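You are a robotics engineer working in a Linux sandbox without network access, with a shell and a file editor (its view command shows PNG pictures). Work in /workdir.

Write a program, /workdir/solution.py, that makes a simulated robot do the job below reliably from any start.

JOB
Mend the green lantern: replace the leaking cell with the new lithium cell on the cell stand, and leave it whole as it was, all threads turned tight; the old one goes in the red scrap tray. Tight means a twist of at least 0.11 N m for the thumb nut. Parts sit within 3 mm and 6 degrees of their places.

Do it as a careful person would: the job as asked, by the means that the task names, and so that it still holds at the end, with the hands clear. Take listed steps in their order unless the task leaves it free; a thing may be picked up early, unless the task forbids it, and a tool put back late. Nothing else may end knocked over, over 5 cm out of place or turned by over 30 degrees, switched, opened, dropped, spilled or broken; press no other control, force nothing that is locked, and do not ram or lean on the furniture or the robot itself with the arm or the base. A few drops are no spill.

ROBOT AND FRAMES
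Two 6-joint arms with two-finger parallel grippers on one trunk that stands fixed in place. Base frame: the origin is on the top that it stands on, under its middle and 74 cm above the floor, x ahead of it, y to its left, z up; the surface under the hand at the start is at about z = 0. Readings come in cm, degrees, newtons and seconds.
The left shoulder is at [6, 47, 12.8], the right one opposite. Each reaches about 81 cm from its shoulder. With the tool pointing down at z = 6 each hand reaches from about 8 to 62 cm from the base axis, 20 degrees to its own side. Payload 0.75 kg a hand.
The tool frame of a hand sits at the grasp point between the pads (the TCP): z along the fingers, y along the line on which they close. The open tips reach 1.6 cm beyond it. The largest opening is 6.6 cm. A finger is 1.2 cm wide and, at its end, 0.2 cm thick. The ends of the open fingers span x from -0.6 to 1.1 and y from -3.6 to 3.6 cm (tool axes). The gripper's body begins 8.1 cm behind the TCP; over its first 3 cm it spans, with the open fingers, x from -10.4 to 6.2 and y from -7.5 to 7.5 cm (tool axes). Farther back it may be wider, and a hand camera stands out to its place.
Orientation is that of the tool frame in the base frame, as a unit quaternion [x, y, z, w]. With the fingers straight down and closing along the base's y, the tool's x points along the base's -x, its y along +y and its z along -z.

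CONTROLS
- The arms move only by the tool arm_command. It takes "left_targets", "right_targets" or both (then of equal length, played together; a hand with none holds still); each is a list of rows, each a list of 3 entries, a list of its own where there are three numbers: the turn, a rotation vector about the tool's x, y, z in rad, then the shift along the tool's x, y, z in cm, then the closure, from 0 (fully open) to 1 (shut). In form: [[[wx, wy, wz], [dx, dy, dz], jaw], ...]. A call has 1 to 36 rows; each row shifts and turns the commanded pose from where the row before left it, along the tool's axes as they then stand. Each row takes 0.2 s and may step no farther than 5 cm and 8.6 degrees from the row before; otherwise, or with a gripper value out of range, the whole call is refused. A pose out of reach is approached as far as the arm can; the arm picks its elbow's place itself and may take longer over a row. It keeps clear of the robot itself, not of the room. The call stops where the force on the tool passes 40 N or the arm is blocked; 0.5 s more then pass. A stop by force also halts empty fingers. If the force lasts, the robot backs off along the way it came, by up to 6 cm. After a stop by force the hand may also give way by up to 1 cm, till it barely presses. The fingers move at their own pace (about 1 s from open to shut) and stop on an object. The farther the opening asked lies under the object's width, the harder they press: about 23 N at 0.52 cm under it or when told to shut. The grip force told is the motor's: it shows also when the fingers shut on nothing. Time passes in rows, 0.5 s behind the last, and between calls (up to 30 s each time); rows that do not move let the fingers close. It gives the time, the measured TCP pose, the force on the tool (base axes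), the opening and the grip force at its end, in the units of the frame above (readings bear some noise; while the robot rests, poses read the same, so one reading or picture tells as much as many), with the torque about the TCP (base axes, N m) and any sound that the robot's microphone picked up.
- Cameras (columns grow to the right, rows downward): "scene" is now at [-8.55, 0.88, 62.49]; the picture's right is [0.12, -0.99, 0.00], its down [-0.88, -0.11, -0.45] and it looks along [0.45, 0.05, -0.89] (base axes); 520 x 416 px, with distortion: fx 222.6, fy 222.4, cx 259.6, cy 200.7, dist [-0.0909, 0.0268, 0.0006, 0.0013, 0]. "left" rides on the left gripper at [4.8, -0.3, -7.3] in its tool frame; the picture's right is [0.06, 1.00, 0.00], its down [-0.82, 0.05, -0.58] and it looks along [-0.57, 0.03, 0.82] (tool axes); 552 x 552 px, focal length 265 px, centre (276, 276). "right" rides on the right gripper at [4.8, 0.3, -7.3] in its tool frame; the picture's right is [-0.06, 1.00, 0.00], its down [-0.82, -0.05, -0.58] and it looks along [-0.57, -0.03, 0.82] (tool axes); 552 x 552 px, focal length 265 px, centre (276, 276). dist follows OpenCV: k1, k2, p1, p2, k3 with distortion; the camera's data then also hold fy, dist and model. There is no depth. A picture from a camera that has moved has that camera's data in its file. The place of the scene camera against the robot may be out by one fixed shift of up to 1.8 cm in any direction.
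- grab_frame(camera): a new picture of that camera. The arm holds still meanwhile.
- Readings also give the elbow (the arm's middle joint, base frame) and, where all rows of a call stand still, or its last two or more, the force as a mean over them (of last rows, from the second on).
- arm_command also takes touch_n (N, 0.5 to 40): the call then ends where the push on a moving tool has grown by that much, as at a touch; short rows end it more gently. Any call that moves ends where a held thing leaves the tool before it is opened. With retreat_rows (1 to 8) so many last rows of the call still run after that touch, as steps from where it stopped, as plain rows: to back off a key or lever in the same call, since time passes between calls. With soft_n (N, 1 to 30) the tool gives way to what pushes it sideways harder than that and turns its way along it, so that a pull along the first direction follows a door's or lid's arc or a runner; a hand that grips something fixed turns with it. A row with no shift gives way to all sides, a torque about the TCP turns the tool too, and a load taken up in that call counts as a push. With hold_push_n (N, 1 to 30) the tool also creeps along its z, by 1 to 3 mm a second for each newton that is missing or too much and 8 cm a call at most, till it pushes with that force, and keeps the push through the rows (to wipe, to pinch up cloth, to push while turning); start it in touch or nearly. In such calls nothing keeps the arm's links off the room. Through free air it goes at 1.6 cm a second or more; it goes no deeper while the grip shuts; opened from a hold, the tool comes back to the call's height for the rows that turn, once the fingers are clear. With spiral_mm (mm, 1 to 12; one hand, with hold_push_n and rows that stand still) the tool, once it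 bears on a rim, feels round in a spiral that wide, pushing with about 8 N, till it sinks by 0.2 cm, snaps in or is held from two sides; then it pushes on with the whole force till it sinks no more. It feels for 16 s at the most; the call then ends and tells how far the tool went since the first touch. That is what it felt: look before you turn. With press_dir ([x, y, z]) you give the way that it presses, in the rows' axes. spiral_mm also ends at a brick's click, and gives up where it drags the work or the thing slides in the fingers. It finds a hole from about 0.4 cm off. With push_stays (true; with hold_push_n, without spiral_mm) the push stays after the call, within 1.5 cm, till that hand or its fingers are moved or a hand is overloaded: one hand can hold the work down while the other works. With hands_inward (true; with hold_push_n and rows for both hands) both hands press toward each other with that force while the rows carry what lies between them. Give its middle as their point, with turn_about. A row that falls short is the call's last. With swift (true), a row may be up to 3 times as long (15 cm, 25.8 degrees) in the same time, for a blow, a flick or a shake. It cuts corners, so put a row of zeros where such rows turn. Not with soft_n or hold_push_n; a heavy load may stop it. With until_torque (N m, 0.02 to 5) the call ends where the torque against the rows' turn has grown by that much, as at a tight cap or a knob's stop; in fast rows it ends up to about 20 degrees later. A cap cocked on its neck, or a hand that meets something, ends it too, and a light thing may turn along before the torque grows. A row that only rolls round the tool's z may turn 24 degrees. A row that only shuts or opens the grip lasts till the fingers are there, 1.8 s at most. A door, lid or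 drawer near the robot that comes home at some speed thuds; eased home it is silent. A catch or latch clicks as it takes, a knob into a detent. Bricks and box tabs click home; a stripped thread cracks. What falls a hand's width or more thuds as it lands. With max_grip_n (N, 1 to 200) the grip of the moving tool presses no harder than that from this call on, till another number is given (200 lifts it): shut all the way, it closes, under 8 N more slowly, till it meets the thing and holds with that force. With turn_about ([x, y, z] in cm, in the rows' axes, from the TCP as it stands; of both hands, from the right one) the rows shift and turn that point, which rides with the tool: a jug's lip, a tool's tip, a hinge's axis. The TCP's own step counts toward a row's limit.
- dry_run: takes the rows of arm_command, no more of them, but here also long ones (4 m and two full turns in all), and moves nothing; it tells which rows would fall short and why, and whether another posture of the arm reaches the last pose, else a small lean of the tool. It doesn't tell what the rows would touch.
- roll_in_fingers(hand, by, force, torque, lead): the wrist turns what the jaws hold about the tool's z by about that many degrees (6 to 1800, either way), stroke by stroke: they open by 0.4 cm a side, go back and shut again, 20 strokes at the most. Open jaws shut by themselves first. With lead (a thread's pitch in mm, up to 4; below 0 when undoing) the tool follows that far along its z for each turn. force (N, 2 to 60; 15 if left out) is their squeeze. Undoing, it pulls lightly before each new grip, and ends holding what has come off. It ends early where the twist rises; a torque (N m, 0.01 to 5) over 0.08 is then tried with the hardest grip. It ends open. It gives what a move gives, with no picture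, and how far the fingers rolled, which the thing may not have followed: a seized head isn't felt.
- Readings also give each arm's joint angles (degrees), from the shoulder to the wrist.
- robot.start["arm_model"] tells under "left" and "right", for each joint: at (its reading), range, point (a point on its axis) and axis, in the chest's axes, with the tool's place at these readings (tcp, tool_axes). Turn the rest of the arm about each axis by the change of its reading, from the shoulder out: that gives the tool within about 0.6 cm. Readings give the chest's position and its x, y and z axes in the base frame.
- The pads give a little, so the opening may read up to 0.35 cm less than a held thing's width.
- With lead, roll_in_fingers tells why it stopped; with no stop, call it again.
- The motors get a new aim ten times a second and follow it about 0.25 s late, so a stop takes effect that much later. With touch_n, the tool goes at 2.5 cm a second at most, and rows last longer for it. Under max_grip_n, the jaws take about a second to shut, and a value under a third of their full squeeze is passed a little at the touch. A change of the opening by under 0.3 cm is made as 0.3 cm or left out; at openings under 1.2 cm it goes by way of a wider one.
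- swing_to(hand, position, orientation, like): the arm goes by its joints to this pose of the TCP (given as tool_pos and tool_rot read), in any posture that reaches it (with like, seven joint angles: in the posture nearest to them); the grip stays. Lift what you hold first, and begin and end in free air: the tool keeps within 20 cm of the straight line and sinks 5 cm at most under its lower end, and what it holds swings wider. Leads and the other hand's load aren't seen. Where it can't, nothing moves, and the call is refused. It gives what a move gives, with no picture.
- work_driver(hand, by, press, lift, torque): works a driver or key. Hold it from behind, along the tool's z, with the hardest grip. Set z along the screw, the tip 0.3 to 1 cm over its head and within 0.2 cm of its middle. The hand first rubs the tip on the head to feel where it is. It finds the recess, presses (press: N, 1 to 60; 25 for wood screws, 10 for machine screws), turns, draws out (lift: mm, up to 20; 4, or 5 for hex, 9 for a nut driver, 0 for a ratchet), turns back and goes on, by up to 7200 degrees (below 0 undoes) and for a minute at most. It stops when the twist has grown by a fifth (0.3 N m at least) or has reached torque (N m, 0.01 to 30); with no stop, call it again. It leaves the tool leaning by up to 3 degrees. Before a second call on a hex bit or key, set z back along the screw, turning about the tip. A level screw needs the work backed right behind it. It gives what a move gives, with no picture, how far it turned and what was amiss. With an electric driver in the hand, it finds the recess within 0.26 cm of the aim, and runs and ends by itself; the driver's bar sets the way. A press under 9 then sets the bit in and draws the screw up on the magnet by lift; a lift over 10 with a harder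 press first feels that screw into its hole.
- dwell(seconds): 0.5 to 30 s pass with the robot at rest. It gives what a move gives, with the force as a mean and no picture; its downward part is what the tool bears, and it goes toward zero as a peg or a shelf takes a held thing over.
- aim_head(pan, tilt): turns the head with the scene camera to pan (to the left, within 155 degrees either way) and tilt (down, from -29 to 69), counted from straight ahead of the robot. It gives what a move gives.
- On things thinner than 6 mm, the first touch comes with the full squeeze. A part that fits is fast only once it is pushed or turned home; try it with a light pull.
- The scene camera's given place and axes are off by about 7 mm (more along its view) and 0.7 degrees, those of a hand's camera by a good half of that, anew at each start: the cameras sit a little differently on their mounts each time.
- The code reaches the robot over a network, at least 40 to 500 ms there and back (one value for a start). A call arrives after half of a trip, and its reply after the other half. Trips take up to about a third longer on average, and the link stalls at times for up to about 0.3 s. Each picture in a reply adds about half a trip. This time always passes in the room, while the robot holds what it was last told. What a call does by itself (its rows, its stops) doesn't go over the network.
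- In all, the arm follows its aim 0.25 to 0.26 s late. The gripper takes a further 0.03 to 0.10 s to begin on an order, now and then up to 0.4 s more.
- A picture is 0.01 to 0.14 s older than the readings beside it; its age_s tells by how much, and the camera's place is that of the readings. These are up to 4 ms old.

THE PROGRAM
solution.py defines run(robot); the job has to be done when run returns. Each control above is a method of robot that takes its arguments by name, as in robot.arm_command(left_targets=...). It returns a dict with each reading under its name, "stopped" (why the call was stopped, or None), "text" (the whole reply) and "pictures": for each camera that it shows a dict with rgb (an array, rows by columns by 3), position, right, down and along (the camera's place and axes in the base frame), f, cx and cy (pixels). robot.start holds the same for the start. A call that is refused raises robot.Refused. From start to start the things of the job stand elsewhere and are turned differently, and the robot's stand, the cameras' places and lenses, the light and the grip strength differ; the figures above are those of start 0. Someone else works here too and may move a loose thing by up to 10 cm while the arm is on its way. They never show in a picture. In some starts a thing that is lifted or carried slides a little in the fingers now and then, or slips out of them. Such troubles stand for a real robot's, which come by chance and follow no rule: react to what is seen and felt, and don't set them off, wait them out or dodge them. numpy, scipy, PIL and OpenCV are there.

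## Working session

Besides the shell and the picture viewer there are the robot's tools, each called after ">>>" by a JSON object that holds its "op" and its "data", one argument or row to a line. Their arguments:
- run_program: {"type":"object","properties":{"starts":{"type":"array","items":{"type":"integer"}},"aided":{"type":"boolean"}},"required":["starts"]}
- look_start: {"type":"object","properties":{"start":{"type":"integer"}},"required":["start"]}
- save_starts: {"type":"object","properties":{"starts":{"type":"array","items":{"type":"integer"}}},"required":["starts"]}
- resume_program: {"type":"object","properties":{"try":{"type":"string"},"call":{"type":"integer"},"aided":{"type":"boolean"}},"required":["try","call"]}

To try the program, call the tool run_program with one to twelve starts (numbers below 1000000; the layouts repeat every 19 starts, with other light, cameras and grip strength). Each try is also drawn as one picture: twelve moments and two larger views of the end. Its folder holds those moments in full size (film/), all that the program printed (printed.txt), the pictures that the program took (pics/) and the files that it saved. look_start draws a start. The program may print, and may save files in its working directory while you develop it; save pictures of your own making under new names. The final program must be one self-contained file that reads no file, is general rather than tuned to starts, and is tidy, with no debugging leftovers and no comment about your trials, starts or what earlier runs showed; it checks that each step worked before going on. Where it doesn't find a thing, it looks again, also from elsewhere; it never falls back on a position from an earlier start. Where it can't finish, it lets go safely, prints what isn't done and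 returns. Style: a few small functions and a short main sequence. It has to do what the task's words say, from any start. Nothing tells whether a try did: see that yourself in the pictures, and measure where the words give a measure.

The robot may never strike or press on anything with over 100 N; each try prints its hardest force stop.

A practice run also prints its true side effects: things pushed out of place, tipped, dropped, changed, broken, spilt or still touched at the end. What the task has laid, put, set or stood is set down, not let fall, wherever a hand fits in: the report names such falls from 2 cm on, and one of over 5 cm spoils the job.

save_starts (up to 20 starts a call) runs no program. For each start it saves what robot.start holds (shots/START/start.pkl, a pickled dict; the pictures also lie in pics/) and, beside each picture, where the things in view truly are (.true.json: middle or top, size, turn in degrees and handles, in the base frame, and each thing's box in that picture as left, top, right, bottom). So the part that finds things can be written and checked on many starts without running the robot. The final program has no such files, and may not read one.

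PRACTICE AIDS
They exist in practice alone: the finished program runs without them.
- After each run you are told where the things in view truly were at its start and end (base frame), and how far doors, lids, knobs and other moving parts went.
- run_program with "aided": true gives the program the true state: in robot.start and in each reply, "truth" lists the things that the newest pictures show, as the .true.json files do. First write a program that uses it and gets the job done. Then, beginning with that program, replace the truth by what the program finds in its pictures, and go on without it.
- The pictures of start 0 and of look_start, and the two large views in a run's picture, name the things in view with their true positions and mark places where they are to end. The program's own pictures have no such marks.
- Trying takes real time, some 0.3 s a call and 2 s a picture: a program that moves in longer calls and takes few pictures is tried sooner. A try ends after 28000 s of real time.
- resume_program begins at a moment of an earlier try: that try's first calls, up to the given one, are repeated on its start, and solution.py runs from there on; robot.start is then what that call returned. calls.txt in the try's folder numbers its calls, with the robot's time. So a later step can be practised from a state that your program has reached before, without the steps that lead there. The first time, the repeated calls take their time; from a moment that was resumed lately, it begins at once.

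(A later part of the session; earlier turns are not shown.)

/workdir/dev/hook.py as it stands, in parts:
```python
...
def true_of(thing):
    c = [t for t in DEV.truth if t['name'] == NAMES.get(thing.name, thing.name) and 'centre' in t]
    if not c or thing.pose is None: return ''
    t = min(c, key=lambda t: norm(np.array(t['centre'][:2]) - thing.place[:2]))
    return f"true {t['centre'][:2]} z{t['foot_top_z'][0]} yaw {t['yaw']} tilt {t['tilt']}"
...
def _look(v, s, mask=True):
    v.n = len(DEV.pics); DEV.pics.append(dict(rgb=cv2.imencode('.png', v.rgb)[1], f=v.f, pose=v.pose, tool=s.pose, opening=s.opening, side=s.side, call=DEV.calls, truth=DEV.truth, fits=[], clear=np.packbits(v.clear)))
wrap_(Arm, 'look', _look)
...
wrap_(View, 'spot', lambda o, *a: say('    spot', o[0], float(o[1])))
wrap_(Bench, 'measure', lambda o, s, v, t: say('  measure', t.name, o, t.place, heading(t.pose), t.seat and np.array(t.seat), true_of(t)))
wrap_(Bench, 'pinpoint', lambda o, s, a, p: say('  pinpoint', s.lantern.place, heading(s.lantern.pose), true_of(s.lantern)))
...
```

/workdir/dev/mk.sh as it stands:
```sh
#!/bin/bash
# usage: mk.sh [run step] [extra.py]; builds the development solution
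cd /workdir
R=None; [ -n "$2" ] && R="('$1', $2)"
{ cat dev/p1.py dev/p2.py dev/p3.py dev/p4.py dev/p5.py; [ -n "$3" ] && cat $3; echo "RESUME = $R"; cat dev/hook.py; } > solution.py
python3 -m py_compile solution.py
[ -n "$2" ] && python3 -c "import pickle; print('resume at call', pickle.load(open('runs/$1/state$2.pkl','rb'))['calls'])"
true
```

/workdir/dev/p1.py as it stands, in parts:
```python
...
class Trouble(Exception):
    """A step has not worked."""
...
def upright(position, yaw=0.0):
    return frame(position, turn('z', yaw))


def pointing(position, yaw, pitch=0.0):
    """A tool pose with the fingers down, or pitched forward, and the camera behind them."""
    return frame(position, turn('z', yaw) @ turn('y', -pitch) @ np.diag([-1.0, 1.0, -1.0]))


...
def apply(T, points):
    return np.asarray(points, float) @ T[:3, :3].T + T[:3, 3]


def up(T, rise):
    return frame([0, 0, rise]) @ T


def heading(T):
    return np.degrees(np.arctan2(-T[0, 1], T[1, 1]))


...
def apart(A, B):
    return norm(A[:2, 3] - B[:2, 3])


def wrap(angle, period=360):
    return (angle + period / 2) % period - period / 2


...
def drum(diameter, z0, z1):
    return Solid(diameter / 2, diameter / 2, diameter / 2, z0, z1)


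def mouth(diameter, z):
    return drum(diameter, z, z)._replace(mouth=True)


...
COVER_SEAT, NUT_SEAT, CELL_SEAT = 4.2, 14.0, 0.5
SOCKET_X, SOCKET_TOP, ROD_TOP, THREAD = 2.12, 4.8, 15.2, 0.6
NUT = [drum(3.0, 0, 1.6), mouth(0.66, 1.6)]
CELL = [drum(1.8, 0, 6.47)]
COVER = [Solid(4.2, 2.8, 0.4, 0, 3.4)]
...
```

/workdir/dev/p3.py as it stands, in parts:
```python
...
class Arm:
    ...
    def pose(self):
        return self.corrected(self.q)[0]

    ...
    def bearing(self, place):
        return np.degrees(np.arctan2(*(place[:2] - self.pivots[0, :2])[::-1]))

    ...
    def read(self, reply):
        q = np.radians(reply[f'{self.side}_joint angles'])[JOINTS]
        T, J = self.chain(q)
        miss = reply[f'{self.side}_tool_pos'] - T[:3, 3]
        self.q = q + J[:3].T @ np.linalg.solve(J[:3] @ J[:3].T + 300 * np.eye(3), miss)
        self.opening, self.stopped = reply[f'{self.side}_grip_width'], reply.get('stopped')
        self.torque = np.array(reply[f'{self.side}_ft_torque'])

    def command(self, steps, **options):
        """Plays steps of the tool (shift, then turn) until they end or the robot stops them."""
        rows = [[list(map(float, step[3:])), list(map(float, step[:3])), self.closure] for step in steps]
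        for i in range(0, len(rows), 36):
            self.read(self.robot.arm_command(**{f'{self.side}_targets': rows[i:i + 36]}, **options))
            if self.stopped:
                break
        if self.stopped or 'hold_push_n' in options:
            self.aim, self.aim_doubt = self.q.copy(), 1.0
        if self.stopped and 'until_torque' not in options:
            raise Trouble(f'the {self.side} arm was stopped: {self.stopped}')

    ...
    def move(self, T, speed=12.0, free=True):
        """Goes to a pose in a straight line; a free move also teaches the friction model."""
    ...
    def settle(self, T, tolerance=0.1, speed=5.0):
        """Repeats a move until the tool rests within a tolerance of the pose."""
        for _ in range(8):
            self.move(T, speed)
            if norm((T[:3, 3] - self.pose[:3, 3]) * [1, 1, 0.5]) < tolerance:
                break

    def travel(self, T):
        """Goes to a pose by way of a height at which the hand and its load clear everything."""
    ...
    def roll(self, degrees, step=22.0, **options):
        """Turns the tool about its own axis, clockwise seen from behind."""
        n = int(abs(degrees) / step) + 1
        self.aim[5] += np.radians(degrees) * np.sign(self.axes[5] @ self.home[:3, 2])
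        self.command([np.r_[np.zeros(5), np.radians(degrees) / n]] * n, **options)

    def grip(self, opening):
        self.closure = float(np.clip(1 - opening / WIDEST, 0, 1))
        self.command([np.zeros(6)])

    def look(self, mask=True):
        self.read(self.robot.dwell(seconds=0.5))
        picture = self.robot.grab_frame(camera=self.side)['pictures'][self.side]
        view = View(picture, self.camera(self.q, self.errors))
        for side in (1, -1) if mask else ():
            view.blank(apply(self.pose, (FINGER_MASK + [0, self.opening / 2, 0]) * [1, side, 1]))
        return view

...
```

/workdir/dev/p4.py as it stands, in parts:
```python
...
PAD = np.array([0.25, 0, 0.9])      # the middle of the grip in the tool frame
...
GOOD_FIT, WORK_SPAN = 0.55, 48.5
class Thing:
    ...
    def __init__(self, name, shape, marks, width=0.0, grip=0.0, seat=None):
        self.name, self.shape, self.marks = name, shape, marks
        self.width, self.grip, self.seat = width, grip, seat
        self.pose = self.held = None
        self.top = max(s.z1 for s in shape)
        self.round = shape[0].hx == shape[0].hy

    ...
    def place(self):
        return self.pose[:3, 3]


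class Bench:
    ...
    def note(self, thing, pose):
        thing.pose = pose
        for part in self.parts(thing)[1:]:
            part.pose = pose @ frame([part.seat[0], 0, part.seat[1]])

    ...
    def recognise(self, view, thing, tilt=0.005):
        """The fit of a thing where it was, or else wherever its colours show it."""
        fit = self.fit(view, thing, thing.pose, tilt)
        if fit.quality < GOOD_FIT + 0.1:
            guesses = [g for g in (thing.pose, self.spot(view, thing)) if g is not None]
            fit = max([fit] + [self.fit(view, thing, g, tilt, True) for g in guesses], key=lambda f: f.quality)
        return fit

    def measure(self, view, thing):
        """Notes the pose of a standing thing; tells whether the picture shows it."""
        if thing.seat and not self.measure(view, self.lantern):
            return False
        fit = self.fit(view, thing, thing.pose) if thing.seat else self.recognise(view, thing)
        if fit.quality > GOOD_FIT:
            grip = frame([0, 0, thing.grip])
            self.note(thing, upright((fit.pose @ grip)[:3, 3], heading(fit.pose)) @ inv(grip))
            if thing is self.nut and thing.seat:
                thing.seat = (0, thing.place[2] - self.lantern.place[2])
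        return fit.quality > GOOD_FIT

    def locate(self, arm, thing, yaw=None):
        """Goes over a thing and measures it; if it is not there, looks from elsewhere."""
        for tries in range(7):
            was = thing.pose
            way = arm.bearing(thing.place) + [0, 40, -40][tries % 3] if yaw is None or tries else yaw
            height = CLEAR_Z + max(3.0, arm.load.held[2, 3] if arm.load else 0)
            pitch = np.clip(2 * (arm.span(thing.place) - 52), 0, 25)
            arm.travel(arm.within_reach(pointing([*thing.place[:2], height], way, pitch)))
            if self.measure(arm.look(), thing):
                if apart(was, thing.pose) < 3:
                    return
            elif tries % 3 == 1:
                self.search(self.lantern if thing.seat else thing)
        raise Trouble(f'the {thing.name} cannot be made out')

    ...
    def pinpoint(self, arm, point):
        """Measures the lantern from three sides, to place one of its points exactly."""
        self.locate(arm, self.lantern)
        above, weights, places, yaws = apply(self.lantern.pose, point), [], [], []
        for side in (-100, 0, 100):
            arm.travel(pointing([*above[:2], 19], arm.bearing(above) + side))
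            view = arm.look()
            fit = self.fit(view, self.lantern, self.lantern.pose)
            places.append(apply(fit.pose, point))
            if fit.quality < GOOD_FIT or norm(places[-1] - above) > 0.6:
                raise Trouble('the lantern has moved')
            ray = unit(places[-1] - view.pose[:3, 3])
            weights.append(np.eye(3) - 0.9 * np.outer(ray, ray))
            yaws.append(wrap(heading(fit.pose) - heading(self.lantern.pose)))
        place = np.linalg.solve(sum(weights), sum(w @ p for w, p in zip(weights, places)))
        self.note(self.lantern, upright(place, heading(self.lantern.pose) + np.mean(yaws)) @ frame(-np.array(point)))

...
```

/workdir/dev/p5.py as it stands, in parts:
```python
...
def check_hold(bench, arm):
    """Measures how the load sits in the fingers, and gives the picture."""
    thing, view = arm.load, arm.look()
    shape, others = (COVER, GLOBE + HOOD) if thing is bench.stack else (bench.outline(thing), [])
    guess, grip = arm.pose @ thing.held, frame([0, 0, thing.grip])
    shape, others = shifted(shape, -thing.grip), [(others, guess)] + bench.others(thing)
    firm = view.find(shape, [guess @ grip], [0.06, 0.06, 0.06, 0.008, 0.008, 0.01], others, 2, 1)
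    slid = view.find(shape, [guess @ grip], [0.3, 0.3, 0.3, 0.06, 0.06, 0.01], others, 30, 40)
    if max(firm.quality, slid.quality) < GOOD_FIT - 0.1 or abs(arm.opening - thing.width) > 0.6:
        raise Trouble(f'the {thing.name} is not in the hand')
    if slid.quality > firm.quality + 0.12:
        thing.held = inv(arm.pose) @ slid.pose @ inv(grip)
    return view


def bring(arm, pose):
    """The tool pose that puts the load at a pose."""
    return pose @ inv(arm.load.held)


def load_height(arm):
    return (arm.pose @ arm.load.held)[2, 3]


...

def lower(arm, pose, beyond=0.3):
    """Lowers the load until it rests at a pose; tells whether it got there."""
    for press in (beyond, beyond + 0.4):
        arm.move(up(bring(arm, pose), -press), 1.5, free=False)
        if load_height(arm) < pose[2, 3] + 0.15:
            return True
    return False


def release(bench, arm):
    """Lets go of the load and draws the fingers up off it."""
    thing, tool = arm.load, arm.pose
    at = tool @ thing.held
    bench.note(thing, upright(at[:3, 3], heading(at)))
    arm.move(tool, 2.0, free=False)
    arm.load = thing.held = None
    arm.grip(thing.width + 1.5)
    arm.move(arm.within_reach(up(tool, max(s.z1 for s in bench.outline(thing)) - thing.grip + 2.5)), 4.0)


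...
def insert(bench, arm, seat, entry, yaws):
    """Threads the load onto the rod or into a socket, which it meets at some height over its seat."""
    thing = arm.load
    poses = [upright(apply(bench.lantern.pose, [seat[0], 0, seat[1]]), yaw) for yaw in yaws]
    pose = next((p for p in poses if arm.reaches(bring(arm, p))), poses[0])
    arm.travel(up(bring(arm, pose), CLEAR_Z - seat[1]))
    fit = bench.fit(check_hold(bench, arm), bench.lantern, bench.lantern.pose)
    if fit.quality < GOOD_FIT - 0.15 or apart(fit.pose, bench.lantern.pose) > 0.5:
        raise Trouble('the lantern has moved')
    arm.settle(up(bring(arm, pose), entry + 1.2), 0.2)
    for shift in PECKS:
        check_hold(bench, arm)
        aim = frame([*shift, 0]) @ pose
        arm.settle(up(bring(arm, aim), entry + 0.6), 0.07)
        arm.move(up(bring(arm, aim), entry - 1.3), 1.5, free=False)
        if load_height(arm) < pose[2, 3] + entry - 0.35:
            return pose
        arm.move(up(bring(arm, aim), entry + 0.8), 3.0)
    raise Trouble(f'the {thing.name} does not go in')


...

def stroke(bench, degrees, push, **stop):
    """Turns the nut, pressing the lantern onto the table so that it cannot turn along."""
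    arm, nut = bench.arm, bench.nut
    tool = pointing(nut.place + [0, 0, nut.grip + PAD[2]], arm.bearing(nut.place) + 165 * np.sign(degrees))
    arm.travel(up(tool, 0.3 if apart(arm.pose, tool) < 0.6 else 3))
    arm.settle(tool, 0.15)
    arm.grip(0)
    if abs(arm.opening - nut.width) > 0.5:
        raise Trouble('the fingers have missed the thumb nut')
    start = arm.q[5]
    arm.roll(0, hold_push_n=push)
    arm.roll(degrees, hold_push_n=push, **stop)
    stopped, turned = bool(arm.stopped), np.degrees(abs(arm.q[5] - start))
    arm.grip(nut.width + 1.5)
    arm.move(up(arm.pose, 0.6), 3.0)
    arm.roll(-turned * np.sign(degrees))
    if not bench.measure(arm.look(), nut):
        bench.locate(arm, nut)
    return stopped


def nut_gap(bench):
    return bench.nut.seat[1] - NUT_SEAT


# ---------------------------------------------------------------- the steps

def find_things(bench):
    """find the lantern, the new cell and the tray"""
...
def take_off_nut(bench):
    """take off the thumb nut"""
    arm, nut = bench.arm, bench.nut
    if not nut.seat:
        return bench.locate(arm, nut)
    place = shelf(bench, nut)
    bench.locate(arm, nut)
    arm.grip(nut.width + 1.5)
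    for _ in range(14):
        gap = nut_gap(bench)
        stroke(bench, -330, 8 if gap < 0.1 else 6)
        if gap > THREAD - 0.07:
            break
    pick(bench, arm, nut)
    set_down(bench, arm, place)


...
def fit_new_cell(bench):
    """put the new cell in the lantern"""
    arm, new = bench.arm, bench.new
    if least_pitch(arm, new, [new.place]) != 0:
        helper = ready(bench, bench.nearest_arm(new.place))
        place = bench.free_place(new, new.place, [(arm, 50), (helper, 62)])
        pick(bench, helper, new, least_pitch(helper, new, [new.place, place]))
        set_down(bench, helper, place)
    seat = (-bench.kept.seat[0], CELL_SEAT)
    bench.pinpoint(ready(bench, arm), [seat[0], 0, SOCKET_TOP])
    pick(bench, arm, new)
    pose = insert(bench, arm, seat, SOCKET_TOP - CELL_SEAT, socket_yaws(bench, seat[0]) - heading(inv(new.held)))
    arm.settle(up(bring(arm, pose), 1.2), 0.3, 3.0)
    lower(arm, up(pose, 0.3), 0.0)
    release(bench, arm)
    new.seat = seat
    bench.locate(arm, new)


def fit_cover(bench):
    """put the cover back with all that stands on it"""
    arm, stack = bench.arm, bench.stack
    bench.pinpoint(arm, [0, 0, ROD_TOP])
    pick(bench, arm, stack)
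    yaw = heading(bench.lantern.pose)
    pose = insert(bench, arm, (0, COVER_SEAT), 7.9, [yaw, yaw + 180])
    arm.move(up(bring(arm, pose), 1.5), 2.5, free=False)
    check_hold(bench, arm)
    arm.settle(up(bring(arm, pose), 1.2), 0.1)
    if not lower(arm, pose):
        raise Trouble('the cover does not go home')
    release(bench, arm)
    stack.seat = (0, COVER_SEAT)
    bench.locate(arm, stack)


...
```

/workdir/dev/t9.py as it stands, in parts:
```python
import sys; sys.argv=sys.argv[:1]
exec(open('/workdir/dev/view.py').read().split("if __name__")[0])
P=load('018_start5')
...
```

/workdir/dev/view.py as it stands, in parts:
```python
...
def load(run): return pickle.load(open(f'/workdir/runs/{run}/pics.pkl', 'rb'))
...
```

View /tmp/v.png

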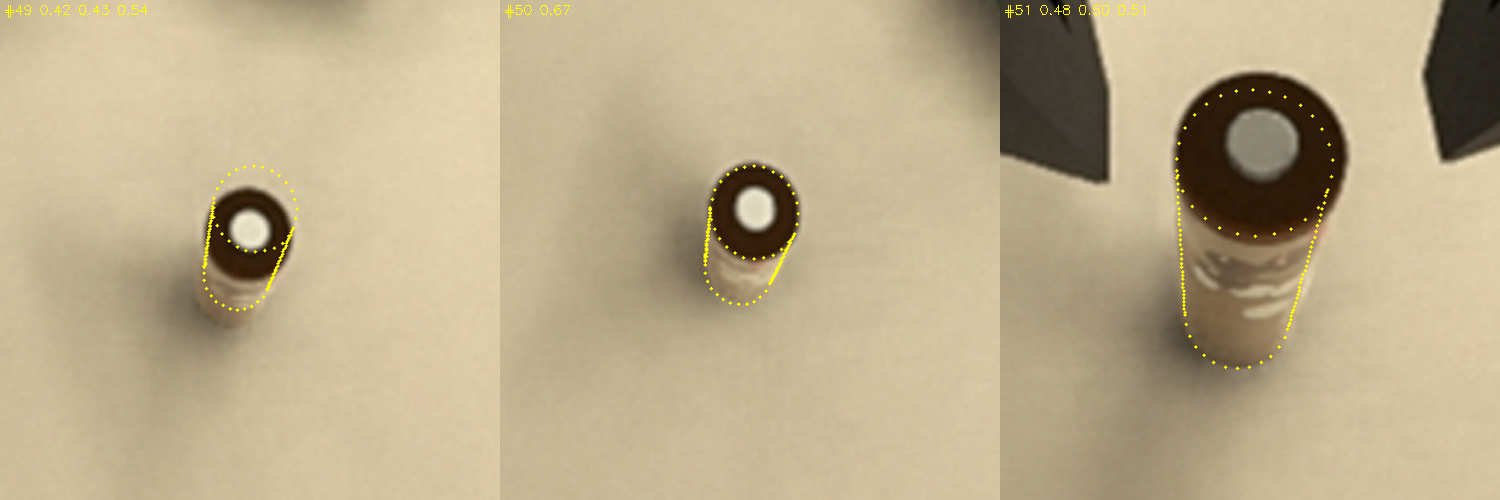

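```bash
cd /workdir && grep -n "^ 4[0-4][0-9] " runs/019_start1/log.txt | sed -n '/ 418 /,$p' | cut -d: -f2 | sed 's/  */ /g' | cut -c1-150 | head -44; grep "measure lantern" runs/019_start1/log.txt | sed 's/  */ /g' | cut -c1-120 | head -14
```

```text
 418 fit #72 n1 q 0.94 [24.23 18.22 7.16] d [-0. 0.02 0.05] yaw 0.09 lean 0.67
 418 fit #72 n1 q 0.97 [24.17 18.21 7.28] d [-0.06 0.01 0.17] yaw 0.09 lean 0.84
 418 hold new cell [0.29 0. 0.94] axis [-0.22 0.04] true [24.4, 18.2] z1.7 yaw -48.0 tilt 1 est [24.22 18.21 4.64] z 1.41 w 1.65
 419 l move [24.52 18.16 23.14] err [ 0.02 0.07 -0.17] [ 0.1 0.2 -0.2] F [0.5, -0.8, -0.4] w 1.65
 420 l move [25.73 4.14 23. ] err [0.1 0.09 0.13] [ 0.2 -0.1 0.2] F [-0.8, 0.9, 0.0] w 1.65
 422 fit #73 n1 q 0.75 [25.58 4.09 22.21] d [-0.04 0.06 0.01] yaw 49.9 lean 0.48
 422 fit #73 n1 q 0.8 [25.22 3.68 22.28] d [-0.4 -0.35 0.08] yaw 49.89 lean 4.52
 422 hold new cell [0.29 0. 0.94] axis [-0.22 0.04] true [25.8, 4.0] z16.8 yaw 2.0 tilt 0 est [25.63 4.03 19.74] z 16.5 w 1.65
 422 fit #73 n4 q 0.87 [27.08 5.35 -0.24] d [-0.01 -0.03 -0.1 ] yaw -137.51 lean 0.06
 423 l move [25.73 4.14 12.5 ] err [ 0.07 0.03 -0.05] [-0.1 -0.1 0. ] F [0.7, -1.0, 0.5] w 1.65
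 425 fit #74 n1 q 0.62 [25.62 3.95 11.57] d [ 0.02 -0.02 0.05] yaw 50.11 lean 0.19
 425 fit #74 n1 q 0.77 [25.32 3.73 11. ] d [-0.28 -0.25 -0.52] yaw 50.11 lean 1.23
 425 hold new cell [0.66 0. 1.45] axis [ 0.86 -0.4 ] true [25.8, 4.0] z6.1 yaw 2.0 tilt 1 est [25.34 3.78 8.54] z 5.3 w 1.65
 426 l move [26.02 4.41 12.41] err [-0.09 -0.01 -0.11] [-0.2 -0. 0.1] F [-1.2, 3.6, -1.8] w 1.65
 427 l move [26.02 4.41 12.41] err [ 0.04 -0.09 -0.01] [ 0.1 -0.1 -0.1] F [1.1, -1.5, -0.6] w 1.65
 428 l move [26.02 4.41 12.41] err [-0.01 -0.14 -0.01] [ 0.1 0.1 -0.2] F [1.6, -3.5, -0.3] w 1.65
 429 l move [26.02 4.41 12.41] err [ 0.06 0.01 -0.08] [ 0. -0.1 0.3] F [0.3, -0.9, -0.4] w 1.65
 430 l move [26.02 4.41 12.41] err [-0.03 0.06 -0.01] [-0.2 -0. 0. ] F [-1.2, 2.0, -2.7] w 1.65
 431 l move [26.02 4.41 12.41] err [-0.01 0.02 0.03] [-0.1 0. 0. ] F [0.6, -0.5, -0.6] w 1.65
 432 l PUSH [26.02 4.41 10.51] err [-0.17 -0.27 0.5 ] [0.7 0.5 0.1] F [-0.8, -1.5, 4.5] w 1.65
 433 l move [26.02 4.41 8.71] err [-0.74 -0.67 1.66] [1.6 1.5 0.6] F [-4.0, -0.7, 10.6] w 1.65
 434 l move [26.02 4.41 8.71] err [-0.8 -0.7 1.36] [1.4 1.4 0.4] F [-4.8, -1.6, 14.9] w 1.65
 435 l move [26.02 4.41 8.71] err [-0.82 -0.67 0.85] [1.2 1.2 0.4] F [-7.6, -4.4, 12.4] w 1.65
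 436 l move [26.02 4.41 8.71] err [-0.38 -0.34 0.47] [0.7 0.5 0.5] F [-7.5, -4.4, 12.5] w 1.65
 437 l move [26.02 4.41 8.71] err [ 0.01 -0.03 0.4 ] [ 0.4 0.4 -0.1] F [-6.0, -1.8, 11.1] w 1.65
 438 l PUSH [26.02 4.41 7.81] err [-0.11 -0.2 0.07] [0.2 0.4 0. ] F [-6.4, -3.6, 12.4] w 1.65
 439 l PUSH [25.91 4.21 7.88] err [0.02 0.02 0.02] [-0.1 -0. -0. ] F [-7.6, -1.0, 8.1] w 1.65
 440 l grip 3.3 -> 3.36 0.1 [25.93 4.23 7.9 ]
 441 l move [25.91 4.21 11.15] err [ 0.97 0.76 -1.6 ] [-1.8 -1.8 -0.9] F [2.1, -2.8, 1.2] w 3.36
 442 l move [26.87 4.97 19.5 ] err [ 0.82 0.5 -1.05] [-1.2 -1.5 -0.7] F [-2.8, 4.1, -3.0] w 3.36
 443 l move [25.39 3.7 19.5 ] err [ 0.66 0.15 -0.35] [-0.9 0.4 -0.4] F [1.0, -1.5, -0.1] w 3.36
 445 fit #75 n5 q 0.74 [27.17 5.43 -0.12] d [0.08 0.05 0.02] yaw -137.33 lean 0.04
 445 measure lantern True [27.17 5.44 -0.12] -137.33 None true [27.4, 5.5] z0.0 yaw -138.0 tilt 0
 445 fit #75 n1 q 0.56 [25.49 4.28 0.32] d [-0.12 0.27 -0.06] yaw -137.33 lean 0.03
 445 measure new cell True [25.49 4.28 0.32] -137.33 [2.12 0.5 ] true [29.0, 6.9] z0.5 yaw -138.0 tilt 0
 445 === step 7 fit_cover clock 1031.9
 446 l move [27.17 5.44 19.5 ] err [ 0.42 0.35 -0.5 ] [-0.7 0.9 -0.4] F [-2.0, 3.6, -2.5] w 3.36
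 448 fit #76 n5 q 0.72 [27.2 5.46 -0.19] d [ 0.03 0.02 -0.07] yaw -137.31 lean 0.12
 448 measure lantern True [27.18 5.47 -0.19] -137.31 None true [27.4, 5.5] z0.0 yaw -138.0 tilt 0
 449 l move [27.18 5.47 19. ] err [ 0.21 0.14 -0.3 ] [ 0.4 0.3 -0.1] F [-0.6, 0.2, -0.1] w 3.36
 39 measure lantern True [26.58 8.43 0.04] -50.03 None true [26.8, 8.4] z0.0 yaw -51.0 tilt 0
 46 measure lantern True [26.58 8.44 0.03] -50.17 None true [26.8, 8.4] z0.0 yaw -51.0 tilt 0
 59 measure lantern True [26.57 8.07 0.1 ] -45.85 None true [26.8, 8.1] z0.0 yaw -46.0 tilt 0
 70 measure lantern True [26.53 7.74 0.09] -40.73 None true [26.8, 7.8] z0.0 yaw -41.0 tilt 0
 80 measure lantern True [26.67 7.31 0.16] -33.66 None true [26.9, 7.4] z0.0 yaw -34.0 tilt 0
 90 measure lantern True [26.68 7.05 0.26] -30.74 None true [26.9, 7.1] z0.0 yaw -31.0 tilt 0
 100 measure lantern True [26.66 6.64 0.06] -24.64 None true [26.9, 6.8] z0.0 yaw -25.0 tilt 0
 110 measure lantern True [26.66 6.43 0.17] -21.68 None true [26.9, 6.5] z0.0 yaw -22.0 tilt 0
 120 measure lantern True [26.73 6.28 0.25] -19.55 None true [26.9, 6.4] z0.0 yaw -20.0 tilt 0
 130 measure lantern True [26.53 6.06 0.23] -15.64 None true [26.7, 6.1] z0.0 yaw -16.0 tilt 0
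 140 measure lantern True [26.26 5.45 0.19] -6.77 None true [26.5, 5.6] z0.0 yaw -7.0 tilt 0
 152 measure lantern True [26.66 5.4 0.21] -46.7 None true [26.9, 5.5] z0.0 yaw -47.0 tilt 0
 162 measure lantern True [26.84 5.28 0.02] -89.62 None true [27.1, 5.3] z0.0 yaw -90.0 tilt 0
 174 measure lantern True [27.02 5.39 -0.08] -137.8 None true [27.3, 5.4] z0.0 yaw -138.0 tilt 0
```

```bash
cd /workdir && sed -n '/=== step 2/,/=== step 3/p' runs/019_start1/log.txt | grep "grip 0\|roll .*hold\|measure thumb" | sed 's/  */ /g; s/{.*}//' | cut -c1-130 | head -56
```

```text
 46 measure thumb nut True [26.58 8.45 14.06] -50.17 [ 0. 14.03] true [26.8, 8.4] z14.0 yaw -51.0 tilt 0
 52 l grip 0 -> 2.87 32.4 [26.62 8.39 16.27]
 53 l roll 0  q7 -166.6 [26.63 8.37 16.27] F [0.1, -1.1, 9.7] T [ 0.29 0.06 -0.06] 2.87
 54 l roll -330  q7 162.9 [26.61 8.1 16.3 ] F [0.9, -5.1, 9.2] T [-0.01 -0.09 -0.01] 2.87
 59 measure thumb nut True [26.57 8.07 14.17] -45.85 [ 0. 14.08] true [26.8, 8.1] z14.1 yaw -82.0 tilt 0
 63 l grip 0 -> 2.8 33.2 [26.59 8.03 16.41]
 64 l roll 0  q7 -166.1 [26.62 8.04 16.39] F [1.8, -2.0, 8.5] T [ 0.16 0.07 -0.04] 2.8
 65 l roll -330  q7 163.0 [26.57 7.74 16.42] F [2.4, -6.2, 7.7] T [ 0.09 0.02 -0.04] 2.73
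 70 measure thumb nut True [26.55 7.74 14.28] -40.73 [ 0. 14.18] true [26.8, 7.8] z14.2 yaw -106.0 tilt 0
 73 l grip 0 -> 2.76 32.9 [26.65 7.7 16.41]
 74 l roll 0  q7 -165.8 [26.69 7.66 16.4 ] F [1.2, -1.8, 6.2] T [0.16 0.17 0.05] 2.73
 75 l roll -330  q7 163.4 [26.65 7.48 16.49] F [0.2, -1.3, 3.9] T [-0.02 -0.01 -0.01] 2.69
 80 measure thumb nut True [26.67 7.3 14.38] -33.66 [ 0. 14.22] true [26.9, 7.4] z14.3 yaw -142.0 tilt 0
 83 l grip 0 -> 2.87 33.1 [26.7 7.34 16.73]
 84 l roll 0  q7 -166.1 [26.72 7.33 16.73] F [0.1, 0.8, 6.0] T [ 0.3 -0.04 0.03] 2.87
 85 l roll -330  q7 162.9 [26.67 7.1 16.77] F [-0.9, 0.3, 2.4] T [-0.03 -0.24 -0.03] 2.87
 90 measure thumb nut True [26.67 7.06 14.45] -30.74 [ 0. 14.19] true [26.9, 7.1] z14.4 yaw -174.0 tilt 0
 93 l grip 0 -> 2.8 33.0 [26.72 7.03 16.47]
 94 l roll 0  q7 -165.8 [26.74 7.02 16.47] F [1.5, -3.4, 2.5] T [ 0.2 0. -0.02] 2.8
 95 l roll -330  q7 163.7 [26.7 6.79 16.52] F [1.3, -3.8, 6.9] T [-0.06 -0.06 -0.04] 2.76
 100 measure thumb nut True [26.62 6.71 14.51] -24.64 [ 0. 14.46] true [26.9, 6.8] z14.4 yaw 161.0 tilt 0
 103 l grip 0 -> 2.73 32.8 [26.72 6.67 16.6 ]
 104 l roll 0  q7 -165.9 [26.73 6.64 16.6 ] F [-0.2, -0.9, 2.6] T [ 0.2 -0.05 0.02] 2.73
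 105 l roll -330  q7 163.6 [26.68 6.4 16.65] F [0.2, -3.0, 5.0] T [-0.02 -0.18 0.02] 2.69
 110 measure thumb nut True [26.64 6.45 14.6 ] -21.68 [ 0. 14.43] true [26.9, 6.5] z14.5 yaw 127.0 tilt 0
 113 l grip 0 -> 2.87 32.9 [26.68 6.52 16.79]
 114 l roll 0  q7 -166.1 [26.69 6.51 16.78] F [-0.1, -2.4, 2.7] T [0.27 0. 0.06] 2.87
 115 l roll -330  q7 163.0 [26.7 6.31 16.8 ] F [1.2, -3.6, 10.2] T [ 0.2 0.1 -0.06] 2.87
 120 measure thumb nut True [26.73 6.3 14.66] -19.55 [ 0. 14.41] true [26.9, 6.4] z14.6 yaw 95.0 tilt 0
 123 l grip 0 -> 2.76 32.6 [26.79 6.29 16.84]
 124 l roll 0  q7 -165.9 [26.79 6.22 16.86] F [1.4, -5.3, 5.0] T [ 0.14 0.08 -0.02] 2.76
 125 l roll -330  q7 163.6 [26.56 5.94 16.81] F [0.9, -4.4, 10.9] T [0.04 0.02 0.02] 2.69
 130 measure thumb nut True [26.54 6.04 14.67] -15.64 [ 0. 14.44] true [26.8, 6.1] z14.6 yaw 75.0 tilt 0
 133 l grip 0 -> 2.8 33.5 [26.64 6.1 16.89]
 134 l roll 0  q7 -165.9 [26.62 6.02 16.87] F [0.8, -2.2, 2.0] T [0.1 0.11 0.02] 2.8
 135 l roll -330  q7 163.3 [26.39 5.71 16.91] F [-0.4, -3.8, 6.7] T [ 0.02 0.09 -0.04] 2.69
 140 measure thumb nut True [26.25 5.46 14.63] -6.77 [ 0. 14.44] true [26.5, 5.5] z14.6 yaw 20.0 tilt 0
 145 l grip 0 -> 2.69 33.0 [26.34 5.52 16.78]
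 146 l roll 0  q7 -165.8 [26.34 5.52 16.78] F [0.0, -1.7, 1.6] T [ 0.1 0.08 -0.01] 2.69
 147 l roll -330  q7 161.7 [26.65 5.41 16.7 ] F [3.3, -3.8, 10.6] T [ 0.19 -0.15 -0.46] 2.69
 152 measure thumb nut True [26.66 5.42 14.64] -46.7 [ 0. 14.43] true [26.9, 5.5] z14.6 yaw -16.0 tilt 0
 155 l grip 0 -> 2.76 32.7 [26.64 5.4 16.78]
 156 l roll 0  q7 -165.3 [26.71 5.35 16.77] F [1.9, -2.4, 4.5] T [ 0.17 0.06 -0.02] 2.73
 157 l roll -330  q7 163.3 [26.86 5.28 16.69] F [2.3, -1.4, 5.5] T [ 0.06 -0.27 -0.31] 2.69
 162 measure thumb nut True [26.88 5.31 14.64] -89.62 [ 0. 14.62] true [27.1, 5.3] z14.6 yaw -59.0 tilt 0
 167 l grip 0 -> 2.8 33.3 [26.93 5.28 16.94]
 168 l roll 0  q7 -166.3 [26.93 5.26 16.94] F [1.3, -2.7, 7.6] T [0.16 0.08 0.01] 2.8
 169 l roll -330  q7 161.5 [27.06 5.15 16.82] F [3.0, -2.4, 8.7] T [ 0.16 -0.09 -0.41] 2.69
 174 measure thumb nut True [27.06 5.36 14.64] -137.8 [ 0. 14.71] true [27.3, 5.4] z14.6 yaw -107.0 tilt 0
 180 measure thumb nut True [27.05 5.41 14.7 ] -137.65 [ 0. 14.66] true [27.3, 5.4] z14.6 yaw -107.0 tilt 0
 184 measure thumb nut True [27.06 5.39 14.66] -137.57 [ 0. 14.55] true [27.3, 5.4] z14.6 yaw -107.0 tilt 0
 188 l grip 0 -> 2.87 32.5 [27.12 5.16 16.72]
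 203 measure thumb nut True [19.44 21.89 -0.03] -111.29 None true [19.8, 21.8] z0.0 yaw -81.0 tilt 0
```

```bash
cd /workdir && cat > dev/ed.py <<'EOF'
def sub(path, a, b):
    path='/workdir/dev/'+path; s=open(path).read(); assert s.count(a)==1, (path, s.count(a), a); open(path,'w').write(s.replace(a,b))
def swap(path, start, end, new):
    """replaces from the line that begins with start up to (not including) the text end"""
    path='/workdir/dev/'+path; s=open(path).read(); assert s.count(start)==1, (path, s.count(start), start)
    i=s.index(start); j=s.index(end, i+len(start)) if end else len(s); open(path,'w').write(s[:i]+new+s[j:])
EOF
python3 - <<'EOF'
import sys; sys.path.insert(0,'/workdir/dev')
from ed import *
sub('p1.py', "CELL = [drum(1.8, 0, 6.47)]", "CELL = [drum(1.8, 0, 6.47), mouth(0.76, 6.6)]")
sub('p1.py', "SOCKET_X, SOCKET_TOP, ROD_TOP, THREAD = 2.12, 4.8, 15.2, 0.6", "SOCKET_X, SOCKET_TOP, ROD_TOP = 2.12, 4.8, 15.2\nTHREAD, PITCH = 0.6, 0.1")
swap('p4.py', "    def measure(self, view, thing):", "    def locate(", '''    def measure(self, view, thing):
        """Notes the pose of a standing thing; tells whether the picture shows it."""
        if thing.seat and not self.measure(view, self.lantern):
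            return False
        fit = self.fit(view, thing, thing.pose) if thing.seat else self.recognise(view, thing)
        if fit.quality > GOOD_FIT:
            x, y, z = apply(fit.pose, [0, 0, thing.grip])
            self.note(thing, upright([x, y, thing.seat[1] if thing.seat else 0], heading(fit.pose)))
            thing.proud = z - thing.grip - thing.place[2]
        return fit.quality > GOOD_FIT

''')
sub('p4.py', "        self.pose = self.held = None\n", "        self.pose = self.held = None\n        self.proud = 0.0        # how much higher than its place it was last seen\n")
sub('p4.py', "upright(place, heading(self.lantern.pose) + np.mean(yaws))", "upright([*place[:2], point[2]], heading(self.lantern.pose) + np.mean(yaws))")
sub('p5.py', "    if slid.quality > firm.quality + 0.12:", "    if slid.quality > firm.quality + 0.3:")
swap('p5.py', "def lower(", "def release(", '''def lower(arm, pose, beyond=0.3):
    """Lowers the load step by step until it bears on something; gives its height over a pose."""
    height = load_height(arm) - pose[2, 3]
    for aim in np.linspace(height, -beyond, int(2 + (height + beyond) / 1.6))[1:]:
        arm.move(up(bring(arm, pose), aim), 2.0, free=False)
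        if load_height(arm) - pose[2, 3] - aim > 0.6:
            break
    return load_height(arm) - pose[2, 3]


''')
sub('p5.py', """        arm.move(up(bring(arm, aim), entry - 1.3), 1.5, free=False)
        if load_height(arm) < pose[2, 3] + entry - 0.35:
""", """        if lower(arm, up(aim, entry), 1.2) < -0.35:
""")
sub('p5.py', """    arm.settle(up(bring(arm, pose), 1.2), 0.3, 3.0)
    lower(arm, up(pose, 0.3), 0.0)
""", """    if lower(arm, pose, -0.2) > 0.8:
        raise Trouble('the new cell does not go home')
""")
sub('p5.py', """    arm.move(up(bring(arm, pose), 1.5), 2.5, free=False)
    check_hold(bench, arm)
    arm.settle(up(bring(arm, pose), 1.2), 0.1)
    if not lower(arm, pose):
""", """    if lower(arm, pose) > 0.3:
""")
swap('p5.py', "def stroke(", "# ---------------------------------------------------------------- the steps", '''def stroke(bench, degrees, push, **stop):
    """Turns the nut, pressing the lantern onto the table so that it cannot turn along."""
    arm, nut = bench.arm, bench.nut
    tool = pointing(nut.place + [0, 0, nut.grip + PAD[2]], arm.bearing(nut.place) + 165 * np.sign(degrees))
    arm.travel(up(tool, 0.3 if apart(arm.pose, tool) < 0.6 else 3))
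    arm.settle(tool, 0.15)
    arm.grip(0)
    if abs(arm.opening - nut.width) > 0.5:
        raise Trouble('the fingers have missed the thumb nut')
    start, yaw = arm.q[5], heading(bench.lantern.pose)
    arm.roll(0, hold_push_n=push)
    arm.roll(degrees, hold_push_n=push, **stop)
    stopped, turned = bool(arm.stopped), np.degrees(abs(arm.q[5] - start)) * np.sign(degrees)
    arm.grip(nut.width + 1.5)
    arm.move(up(arm.pose, 0.6), 3.0)
    arm.roll(-turned)
    if not bench.measure(arm.look(), nut):
        bench.locate(arm, nut)
    turned += wrap(heading(bench.lantern.pose) - yaw, 180)
    nut.seat = (0, nut.seat[1] - PITCH * turned / 360)
    return stopped


def nut_gap(bench):
    return bench.nut.seat[1] - NUT_SEAT


''')
sub('p5.py', """    for _ in range(14):
        gap = nut_gap(bench)
        stroke(bench, -330, 8 if gap < 0.1 else 6)
        if gap > THREAD - 0.07:
            break
""", """    while nut_gap(bench) < THREAD + 0.01:
        stroke(bench, -330, 8 if nut_gap(bench) < 0.05 else 6)
""")
sub('hook.py', "t.seat and np.array(t.seat), true_of(t)))", "t.seat and np.array(t.seat), 'proud', t.proud, true_of(t)))")
sub('hook.py', "fits=[], clear", "fits=[], load=s.load and s.load.name, held=s.load and s.load.held, clear")
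EOF
dev/mk.sh
```

```text
(no output)
```

>>> {"op": "run_program", "data": {
  "starts": [5,1,4,3],
  "aided": true
}}

```text
start 5: the program ran to its end; ended at 1067 s after 527 calls; force stops 0; side effects: none; picture: runs/020_start5/film.png
truly, at the start (base frame, cm): lantern base middle [26.3, -6.7, 7.6], turned -95.0 degrees; lithium cell middle [34.4, -13.9, 3.3], turned 84.0 degrees; cell cover middle [26.3, -6.7, 5.9], turned -95.0 degrees; reflector disc middle [26.3, -6.7, 8.1], turned -95.0 degrees; diode tower middle [26.3, -6.7, 10.3], turned -95.0 degrees; lantern globe middle [26.3, -6.7, 10.1], turned -95.0 degrees; lantern hood middle [26.3, -6.7, 13.0], turned -95.0 degrees; thumb nut middle [26.3, -6.7, 14.8], turned -95.0 degrees; red scrap tray top [32.5, -30.0, 0.4], turned -90.0 degrees; scrap tray middle [32.5, -30.0, 1.4], turned -90.0 degrees; light bulb middle [25.0, -53.0, 2.9], turned -8.0 degrees; cell stand middle [32.0, 20.0, 1.0], turned -90.0 degrees
truly, at the end (base frame, cm): lantern base middle [27.2, -5.2, 7.6], turned -92.0 degrees; cell cover middle [27.2, -5.2, 5.9], turned -92.0 degrees; reflector disc middle [27.2, -5.2, 8.1], turned -91.0 degrees; lantern globe middle [27.2, -5.2, 10.1], turned -91.0 degrees; lantern hood middle [27.2, -5.2, 13.0], turned -91.0 degrees; thumb nut middle [27.2, -5.2, 14.8], turned 2.0 degrees; leaking cell middle [31.6, -33.0, 3.7], turned -151.0 degrees; red scrap tray top [32.5, -30.0, 0.4], turned -90.0 degrees; light bulb middle [25.0, -53.0, 2.9], turned -8.0 degrees; scrap tray middle [32.5, -30.0, 1.4], turned -90.0 degrees; cell stand middle [32.0, 20.0, 1.0], turned -90.0 degrees
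Trying to put the cover back with all that stands on it: the cover does not go home.
The lantern is mended.

start 1: the program ran to its end; ended at 1175 s after 505 calls; force stops 0; side effects: none; picture: runs/020_start1/film.png
truly, at the start (base frame, cm): lantern base middle [26.8, 8.4, 7.6], turned -51.0 degrees; lithium cell middle [24.6, 18.1, 3.3], turned -48.0 degrees; cell cover middle [26.8, 8.4, 5.9], turned -51.0 degrees; reflector disc middle [26.8, 8.4, 8.1], turned -51.0 degrees; diode tower middle [26.8, 8.4, 10.3], turned -51.0 degrees; lantern globe middle [26.8, 8.4, 10.1], turned -51.0 degrees; lantern hood middle [26.8, 8.4, 13.0], turned -51.0 degrees; thumb nut middle [26.8, 8.4, 14.8], turned -51.0 degrees; red scrap tray top [34.0, -9.5, 0.4], turned 58.0 degrees; cell stand middle [32.0, 25.0, 1.0], turned -90.0 degrees; scrap tray middle [34.0, -9.5, 1.4], turned 58.0 degrees; travel adapter middle [45.0, 12.0, 2.3], turned -82.0 degrees; leaflet middle [60.3, 11.9, 13.3], turned -86.0 degrees
truly, at the end (base frame, cm): lantern base middle [26.8, 6.7, 7.6], turned -28.0 degrees; lithium cell middle [25.0, 7.7, 3.8], turned -28.0 degrees; lithium cell middle [28.7, 5.6, 3.8], turned 111.0 degrees; cell cover middle [14.4, 12.8, 1.7], turned -77.0 degrees; reflector disc middle [14.4, 12.8, 3.9], turned -77.0 degrees; lantern globe middle [14.4, 12.8, 5.9], turned -77.0 degrees; lantern hood middle [14.4, 12.8, 8.8], turned -77.0 degrees; thumb nut middle [19.9, 21.6, 0.8], turned 83.0 degrees; leaking cell middle [31.5, -11.5, 3.7], turned 56.0 degrees; red scrap tray top [34.0, -9.5, 0.4], turned 58.0 degrees; light bulb middle [25.0, -48.0, 2.9], turned -8.0 degrees; cell stand middle [32.0, 25.0, 1.0], turned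 -90.0 degrees; travel adapter middle [45.0, 12.0, 2.3], turned -82.0 degrees; scrap tray middle [34.0, -9.5, 1.4], turned 58.0 degrees
Trying to put the leaking cell in the tray: the leaking cell does not stand where it was put.
Trying to put the cover back with all that stands on it: the lantern has moved.
Trying to put the cover back with all that stands on it: the lantern has moved.
Trying to put the cover back with all that stands on it: the lantern has moved.
Not done: put the cover back with all that stands on it; put the thumb nut on the rod; turn the thumb nut tight; stand the lantern where it was.

start 4: the program ran to its end; ended at 1179 s after 599 calls; force stops 0; side effects: none; picture: runs/020_start4/film.png
truly, at the start (base frame, cm): lantern base middle [31.5, 8.9, 7.6], turned -136.0 degrees; lithium cell middle [29.8, 16.8, 3.3], turned -18.0 degrees; cell cover middle [31.5, 8.9, 5.9], turned -136.0 degrees; reflector disc middle [31.5, 8.9, 8.1], turned -136.0 degrees; diode tower middle [31.5, 8.9, 10.3], turned -136.0 degrees; lantern globe middle [31.5, 8.9, 10.1], turned -136.0 degrees; lantern hood middle [31.5, 8.9, 13.0], turned -136.0 degrees; thumb nut middle [31.5, 8.9, 14.8], turned -136.0 degrees; red scrap tray top [32.5, -25.0, 0.4], turned -90.0 degrees; cell stand middle [32.0, 25.0, 1.0], turned -90.0 degrees; travel adapter middle [45.0, 12.0, 2.3], turned -82.0 degrees; scrap tray middle [32.5, -25.0, 1.4], turned -90.0 degrees; leaflet middle [59.0, -5.3, 13.3], turned -92.0 degrees
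truly, at the end (base frame, cm): lantern base middle [31.5, 9.0, 7.6], turned -136.0 degrees; cell cover middle [31.5, 9.0, 5.9], turned -136.0 degrees; reflector disc middle [31.5, 9.0, 8.1], turned -135.0 degrees; lantern globe middle [31.5, 9.0, 10.1], turned -95.0 degrees; lantern hood middle [31.5, 8.9, 13.0], turned -63.0 degrees; thumb nut middle [31.5, 9.0, 14.8], turned -46.0 degrees; leaking cell middle [31.5, -28.0, 3.7], turned 72.0 degrees; red scrap tray top [32.5, -25.0, 0.4], turned -90.0 degrees; light bulb middle [25.0, -48.0, 2.9], turned -8.0 degrees; cell stand middle [32.0, 25.0, 1.0], turned -90.0 degrees; scrap tray middle [32.5, -25.0, 1.4], turned -90.0 degrees; travel adapter middle [45.0, 12.0, 2.3], turned -82.0 degrees
Trying to put the new cell in the lantern: the new cell has moved.
The lantern is mended.

start 3: the program ran to its end; ended at 1112 s after 570 calls; force stops 0; side effects: none; picture: runs/020_start3/film.png
truly, at the start (base frame, cm): lantern base middle [20.2, 2.8, 7.6], turned -38.0 degrees; lithium cell middle [16.4, 14.7, 3.3], turned -63.0 degrees; cell cover middle [20.2, 2.8, 5.9], turned -38.0 degrees; reflector disc middle [20.2, 2.8, 8.1], turned -38.0 degrees; lantern globe middle [20.2, 2.8, 10.1], turned -38.0 degrees; lantern hood middle [20.2, 2.8, 13.0], turned -38.0 degrees; thumb nut middle [20.2, 2.8, 14.8], turned -38.0 degrees; red scrap tray top [39.3, -7.2, 0.4], turned -171.0 degrees; cell stand middle [32.0, 20.0, 1.0], turned -90.0 degrees; scrap tray middle [39.3, -7.2, 1.4], turned -171.0 degrees; travel adapter middle [45.0, 7.0, 2.3], turned -82.0 degrees; leaflet middle [60.8, -0.7, 13.3], turned -91.0 degrees
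truly, at the end (base frame, cm): lantern base middle [20.2, 2.8, 7.6], turned -38.0 degrees; cell cover middle [20.3, 2.7, 5.9], turned -38.0 degrees; reflector disc middle [20.2, 2.8, 8.1], turned -36.0 degrees; lantern globe middle [20.2, 2.8, 10.1], turned 119.0 degrees; lantern hood middle [20.3, 2.8, 13.0], turned 148.0 degrees; thumb nut middle [20.2, 2.8, 14.8], turned 68.0 degrees; leaking cell middle [36.7, -8.5, 3.7], turned 114.0 degrees; red scrap tray top [39.3, -7.2, 0.4], turned -171.0 degrees; light bulb middle [25.0, -53.0, 2.9], turned -8.0 degrees; cell stand middle [32.0, 20.0, 1.0], turned -90.0 degrees
The lantern is mended.
```

```bash
cd /workdir && for s in 5 3 4; do sed -n '/=== step 9/,/=== step 10/p' runs/020_start$s/log.txt | grep "roll 330.*hold\|measure thumb\|!!" | sed 's/  */ /g; s/hold_push_n/p/; s/until_torque/ut/; s/measure thumb nut True//' | cut -c1-190 | tail -11; echo; done
```

```text
 472 r roll 330 {'p': 6, 'ut': 0.2, 'step': 22} q7 164.4 [27.07 -5.67 16.39] F [0.5, 0.1, 3.1] T [-0.01 -0.14 0.06] 2.7
 477  [27.07 -5.68 14.42] 96.22 [ 0. 14.42] proud -0.04 true [27.2, -5.8] z14.3 yaw 141.0 tilt 0
 482 r roll 330 {'p': 6, 'ut': 0.2, 'step': 22} q7 164.0 [27.1 -5.69 16.41] F [0.0, -0.2, 7.9] T [-0.25 -0.03 0. ] 2.88
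 487  [27.12 -5.65 14.33] 95.68 [ 0. 14.33] proud -0.02 true [27.2, -5.8] z14.2 yaw 172.0 tilt 0
 492 r roll 330 {'p': 6, 'ut': 0.2, 'step': 22} q7 164.0 [27.03 -5.5 16.38] F [0.4, 3.1, 3.0] T [-0.12 -0.09 0.01] 2.75
 497  [27.01 -5.59 14.24] 94.53 [ 0. 14.24] proud -0.04 true [27.1, -5.7] z14.1 yaw -161.0 tilt 0
 503 r roll 330 {'p': 12, 'ut': 0.2, 'step': 6} q7 164.2 [27.04 -5.51 16.1 ] F [-1.2, -0.1, 18.1] T [-0.17 0.02 0.05] 2.68
 508  [27.06 -5.46 14.14] 94.1 [ 0. 14.14] proud -0.01 true [27.1, -5.6] z14.1 yaw -126.0 tilt 0
 515 !! arm_command stopped in row 8 (right hand): the torque grew by the amount asked; the commanded pose is now the measured one stopped in row 8 (right hand): the torque grew by the amoun
 515 r roll 330 {'p': 12, 'ut': 0.2, 'step': 6} q7 84.5 [26.91 -5.08 15.73] F [-1.3, -1.9, -0.3] T [ 0.15 -0.09 -0.17] 2.69
 520  [27.1 -5.09 14.05] 88.32 [ 0. 14.05] proud -0.02 true [27.2, -5.2] z14.0 yaw 2.0 tilt 0

 488 l roll 330 {'p': 6, 'ut': 0.2, 'step': 22} q7 -162.4 [21.24 2.08 16.56] F [2.0, -4.0, 4.3] T [-0.16 -0.03 0. ] 2.69
 493  [21.19 2.01 14.42] -39.07 [ 0. 14.42] proud -0.01 true [20.2, 1.8] z14.3 yaw -171.0 tilt 0
 498 l roll 330 {'p': 6, 'ut': 0.2, 'step': 22} q7 -162.8 [21.22 1.79 16.41] F [1.3, -5.7, 5.3] T [0.08 0. 0.02] 2.69
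 503  [21.16 1.78 14.33] -53.57 [ 0. 14.33] proud -0.01 true [20.2, 1.6] z14.2 yaw -128.0 tilt 0
 508 l roll 330 {'p': 6, 'ut': 0.2, 'step': 22} q7 -163.0 [21.18 1.79 16.33] F [0.5, 0.1, 3.1] T [-0.15 0.07 0.02] 2.88
 513  [21.19 1.72 14.24] -54.17 [ 0. 14.24] proud 0.01 true [20.2, 1.6] z14.2 yaw -96.0 tilt 0
 519 l roll 330 {'p': 12, 'ut': 0.2, 'step': 6} q7 -163.2 [21.35 1.66 15.82] F [0.5, -1.5, 15.8] T [ 0.07 0. -0.01] 2.69
 524  [21.31 1.66 14.15] -55.72 [ 0. 14.15] proud -0.02 true [20.4, 1.5] z14.1 yaw -79.0 tilt 0
 531 !! arm_command stopped in row 9 (left hand): the torque grew by the amount asked; the commanded pose is now the measured one stopped in row 9 (left hand): the torque grew by the amount 
 531 l roll 330 {'p': 12, 'ut': 0.2, 'step': 6} q7 -84.5 [21.67 1.59 15.67] F [1.5, -1.5, 5.3] T [ 0.39 0. -0.18] 2.72
 536  [21.51 1.43 14.06] -60.68 [ 0. 14.06] proud 0.02 true [20.6, 1.2] z14.0 yaw 45.0 tilt 0

 510 l roll 330 {'p': 6, 'ut': 0.2, 'step': 22} q7 -163.3 [32.9 7.61 16.57] F [2.2, -2.9, 6.7] T [-0.13 0.08 -0.02] 2.89
 515  [33.03 7.41 14.42] 68.67 [ 0. 14.42] proud -0.09 true [33.1, 6.5] z14.3 yaw 96.0 tilt 0
 522 l roll 330 {'p': 6, 'ut': 0.2, 'step': 22} q7 -162.9 [33.32 7.28 16.2 ] F [3.3, -1.6, 13.0] T [0.1 0.24 0. ] 2.68
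 527  [33.27 7.29 14.32] 39.02 [ 0. 14.32] proud -0.07 true [33.3, 6.4] z14.2 yaw 117.0 tilt 0
 533 l roll 330 {'p': 6, 'ut': 0.2, 'step': 22} q7 -163.0 [33.53 7.14 16.38] F [5.9, -6.6, 9.4] T [0.02 0.17 0.01] 2.68
 538  [33.53 7.11 14.24] 35.33 [ 0. 14.24] proud -0.08 true [33.5, 6.2] z14.1 yaw 157.0 tilt 0
 546 l roll 330 {'p': 12, 'ut': 0.2, 'step': 6} q7 -163.1 [33.71 6.99 16. ] F [-0.7, 3.1, 10.6] T [-0.11 -0.14 -0.02] 2.86
 551  [33.73 6.91 14.15] 32.39 [ 0. 14.15] proud -0.08 true [33.8, 6.0] z14.1 yaw -168.0 tilt 0
 559 !! arm_command stopped in row 7 (left hand): the torque grew by the amount asked; the commanded pose is now the measured one stopped in row 7 (left hand): the torque grew by the amount 
 559 l roll 330 {'p': 12, 'ut': 0.2, 'step': 6} q7 -79.3 [34.12 6.62 15.85] F [0.5, 1.7, 1.8] T [ 0.23 0.14 -0.25] 2.7
 564  [34.13 6.32 14.06] 23.06 [ 0. 14.06] proud -0.04 true [34.1, 5.4] z14.0 yaw -69.0 tilt 0
```

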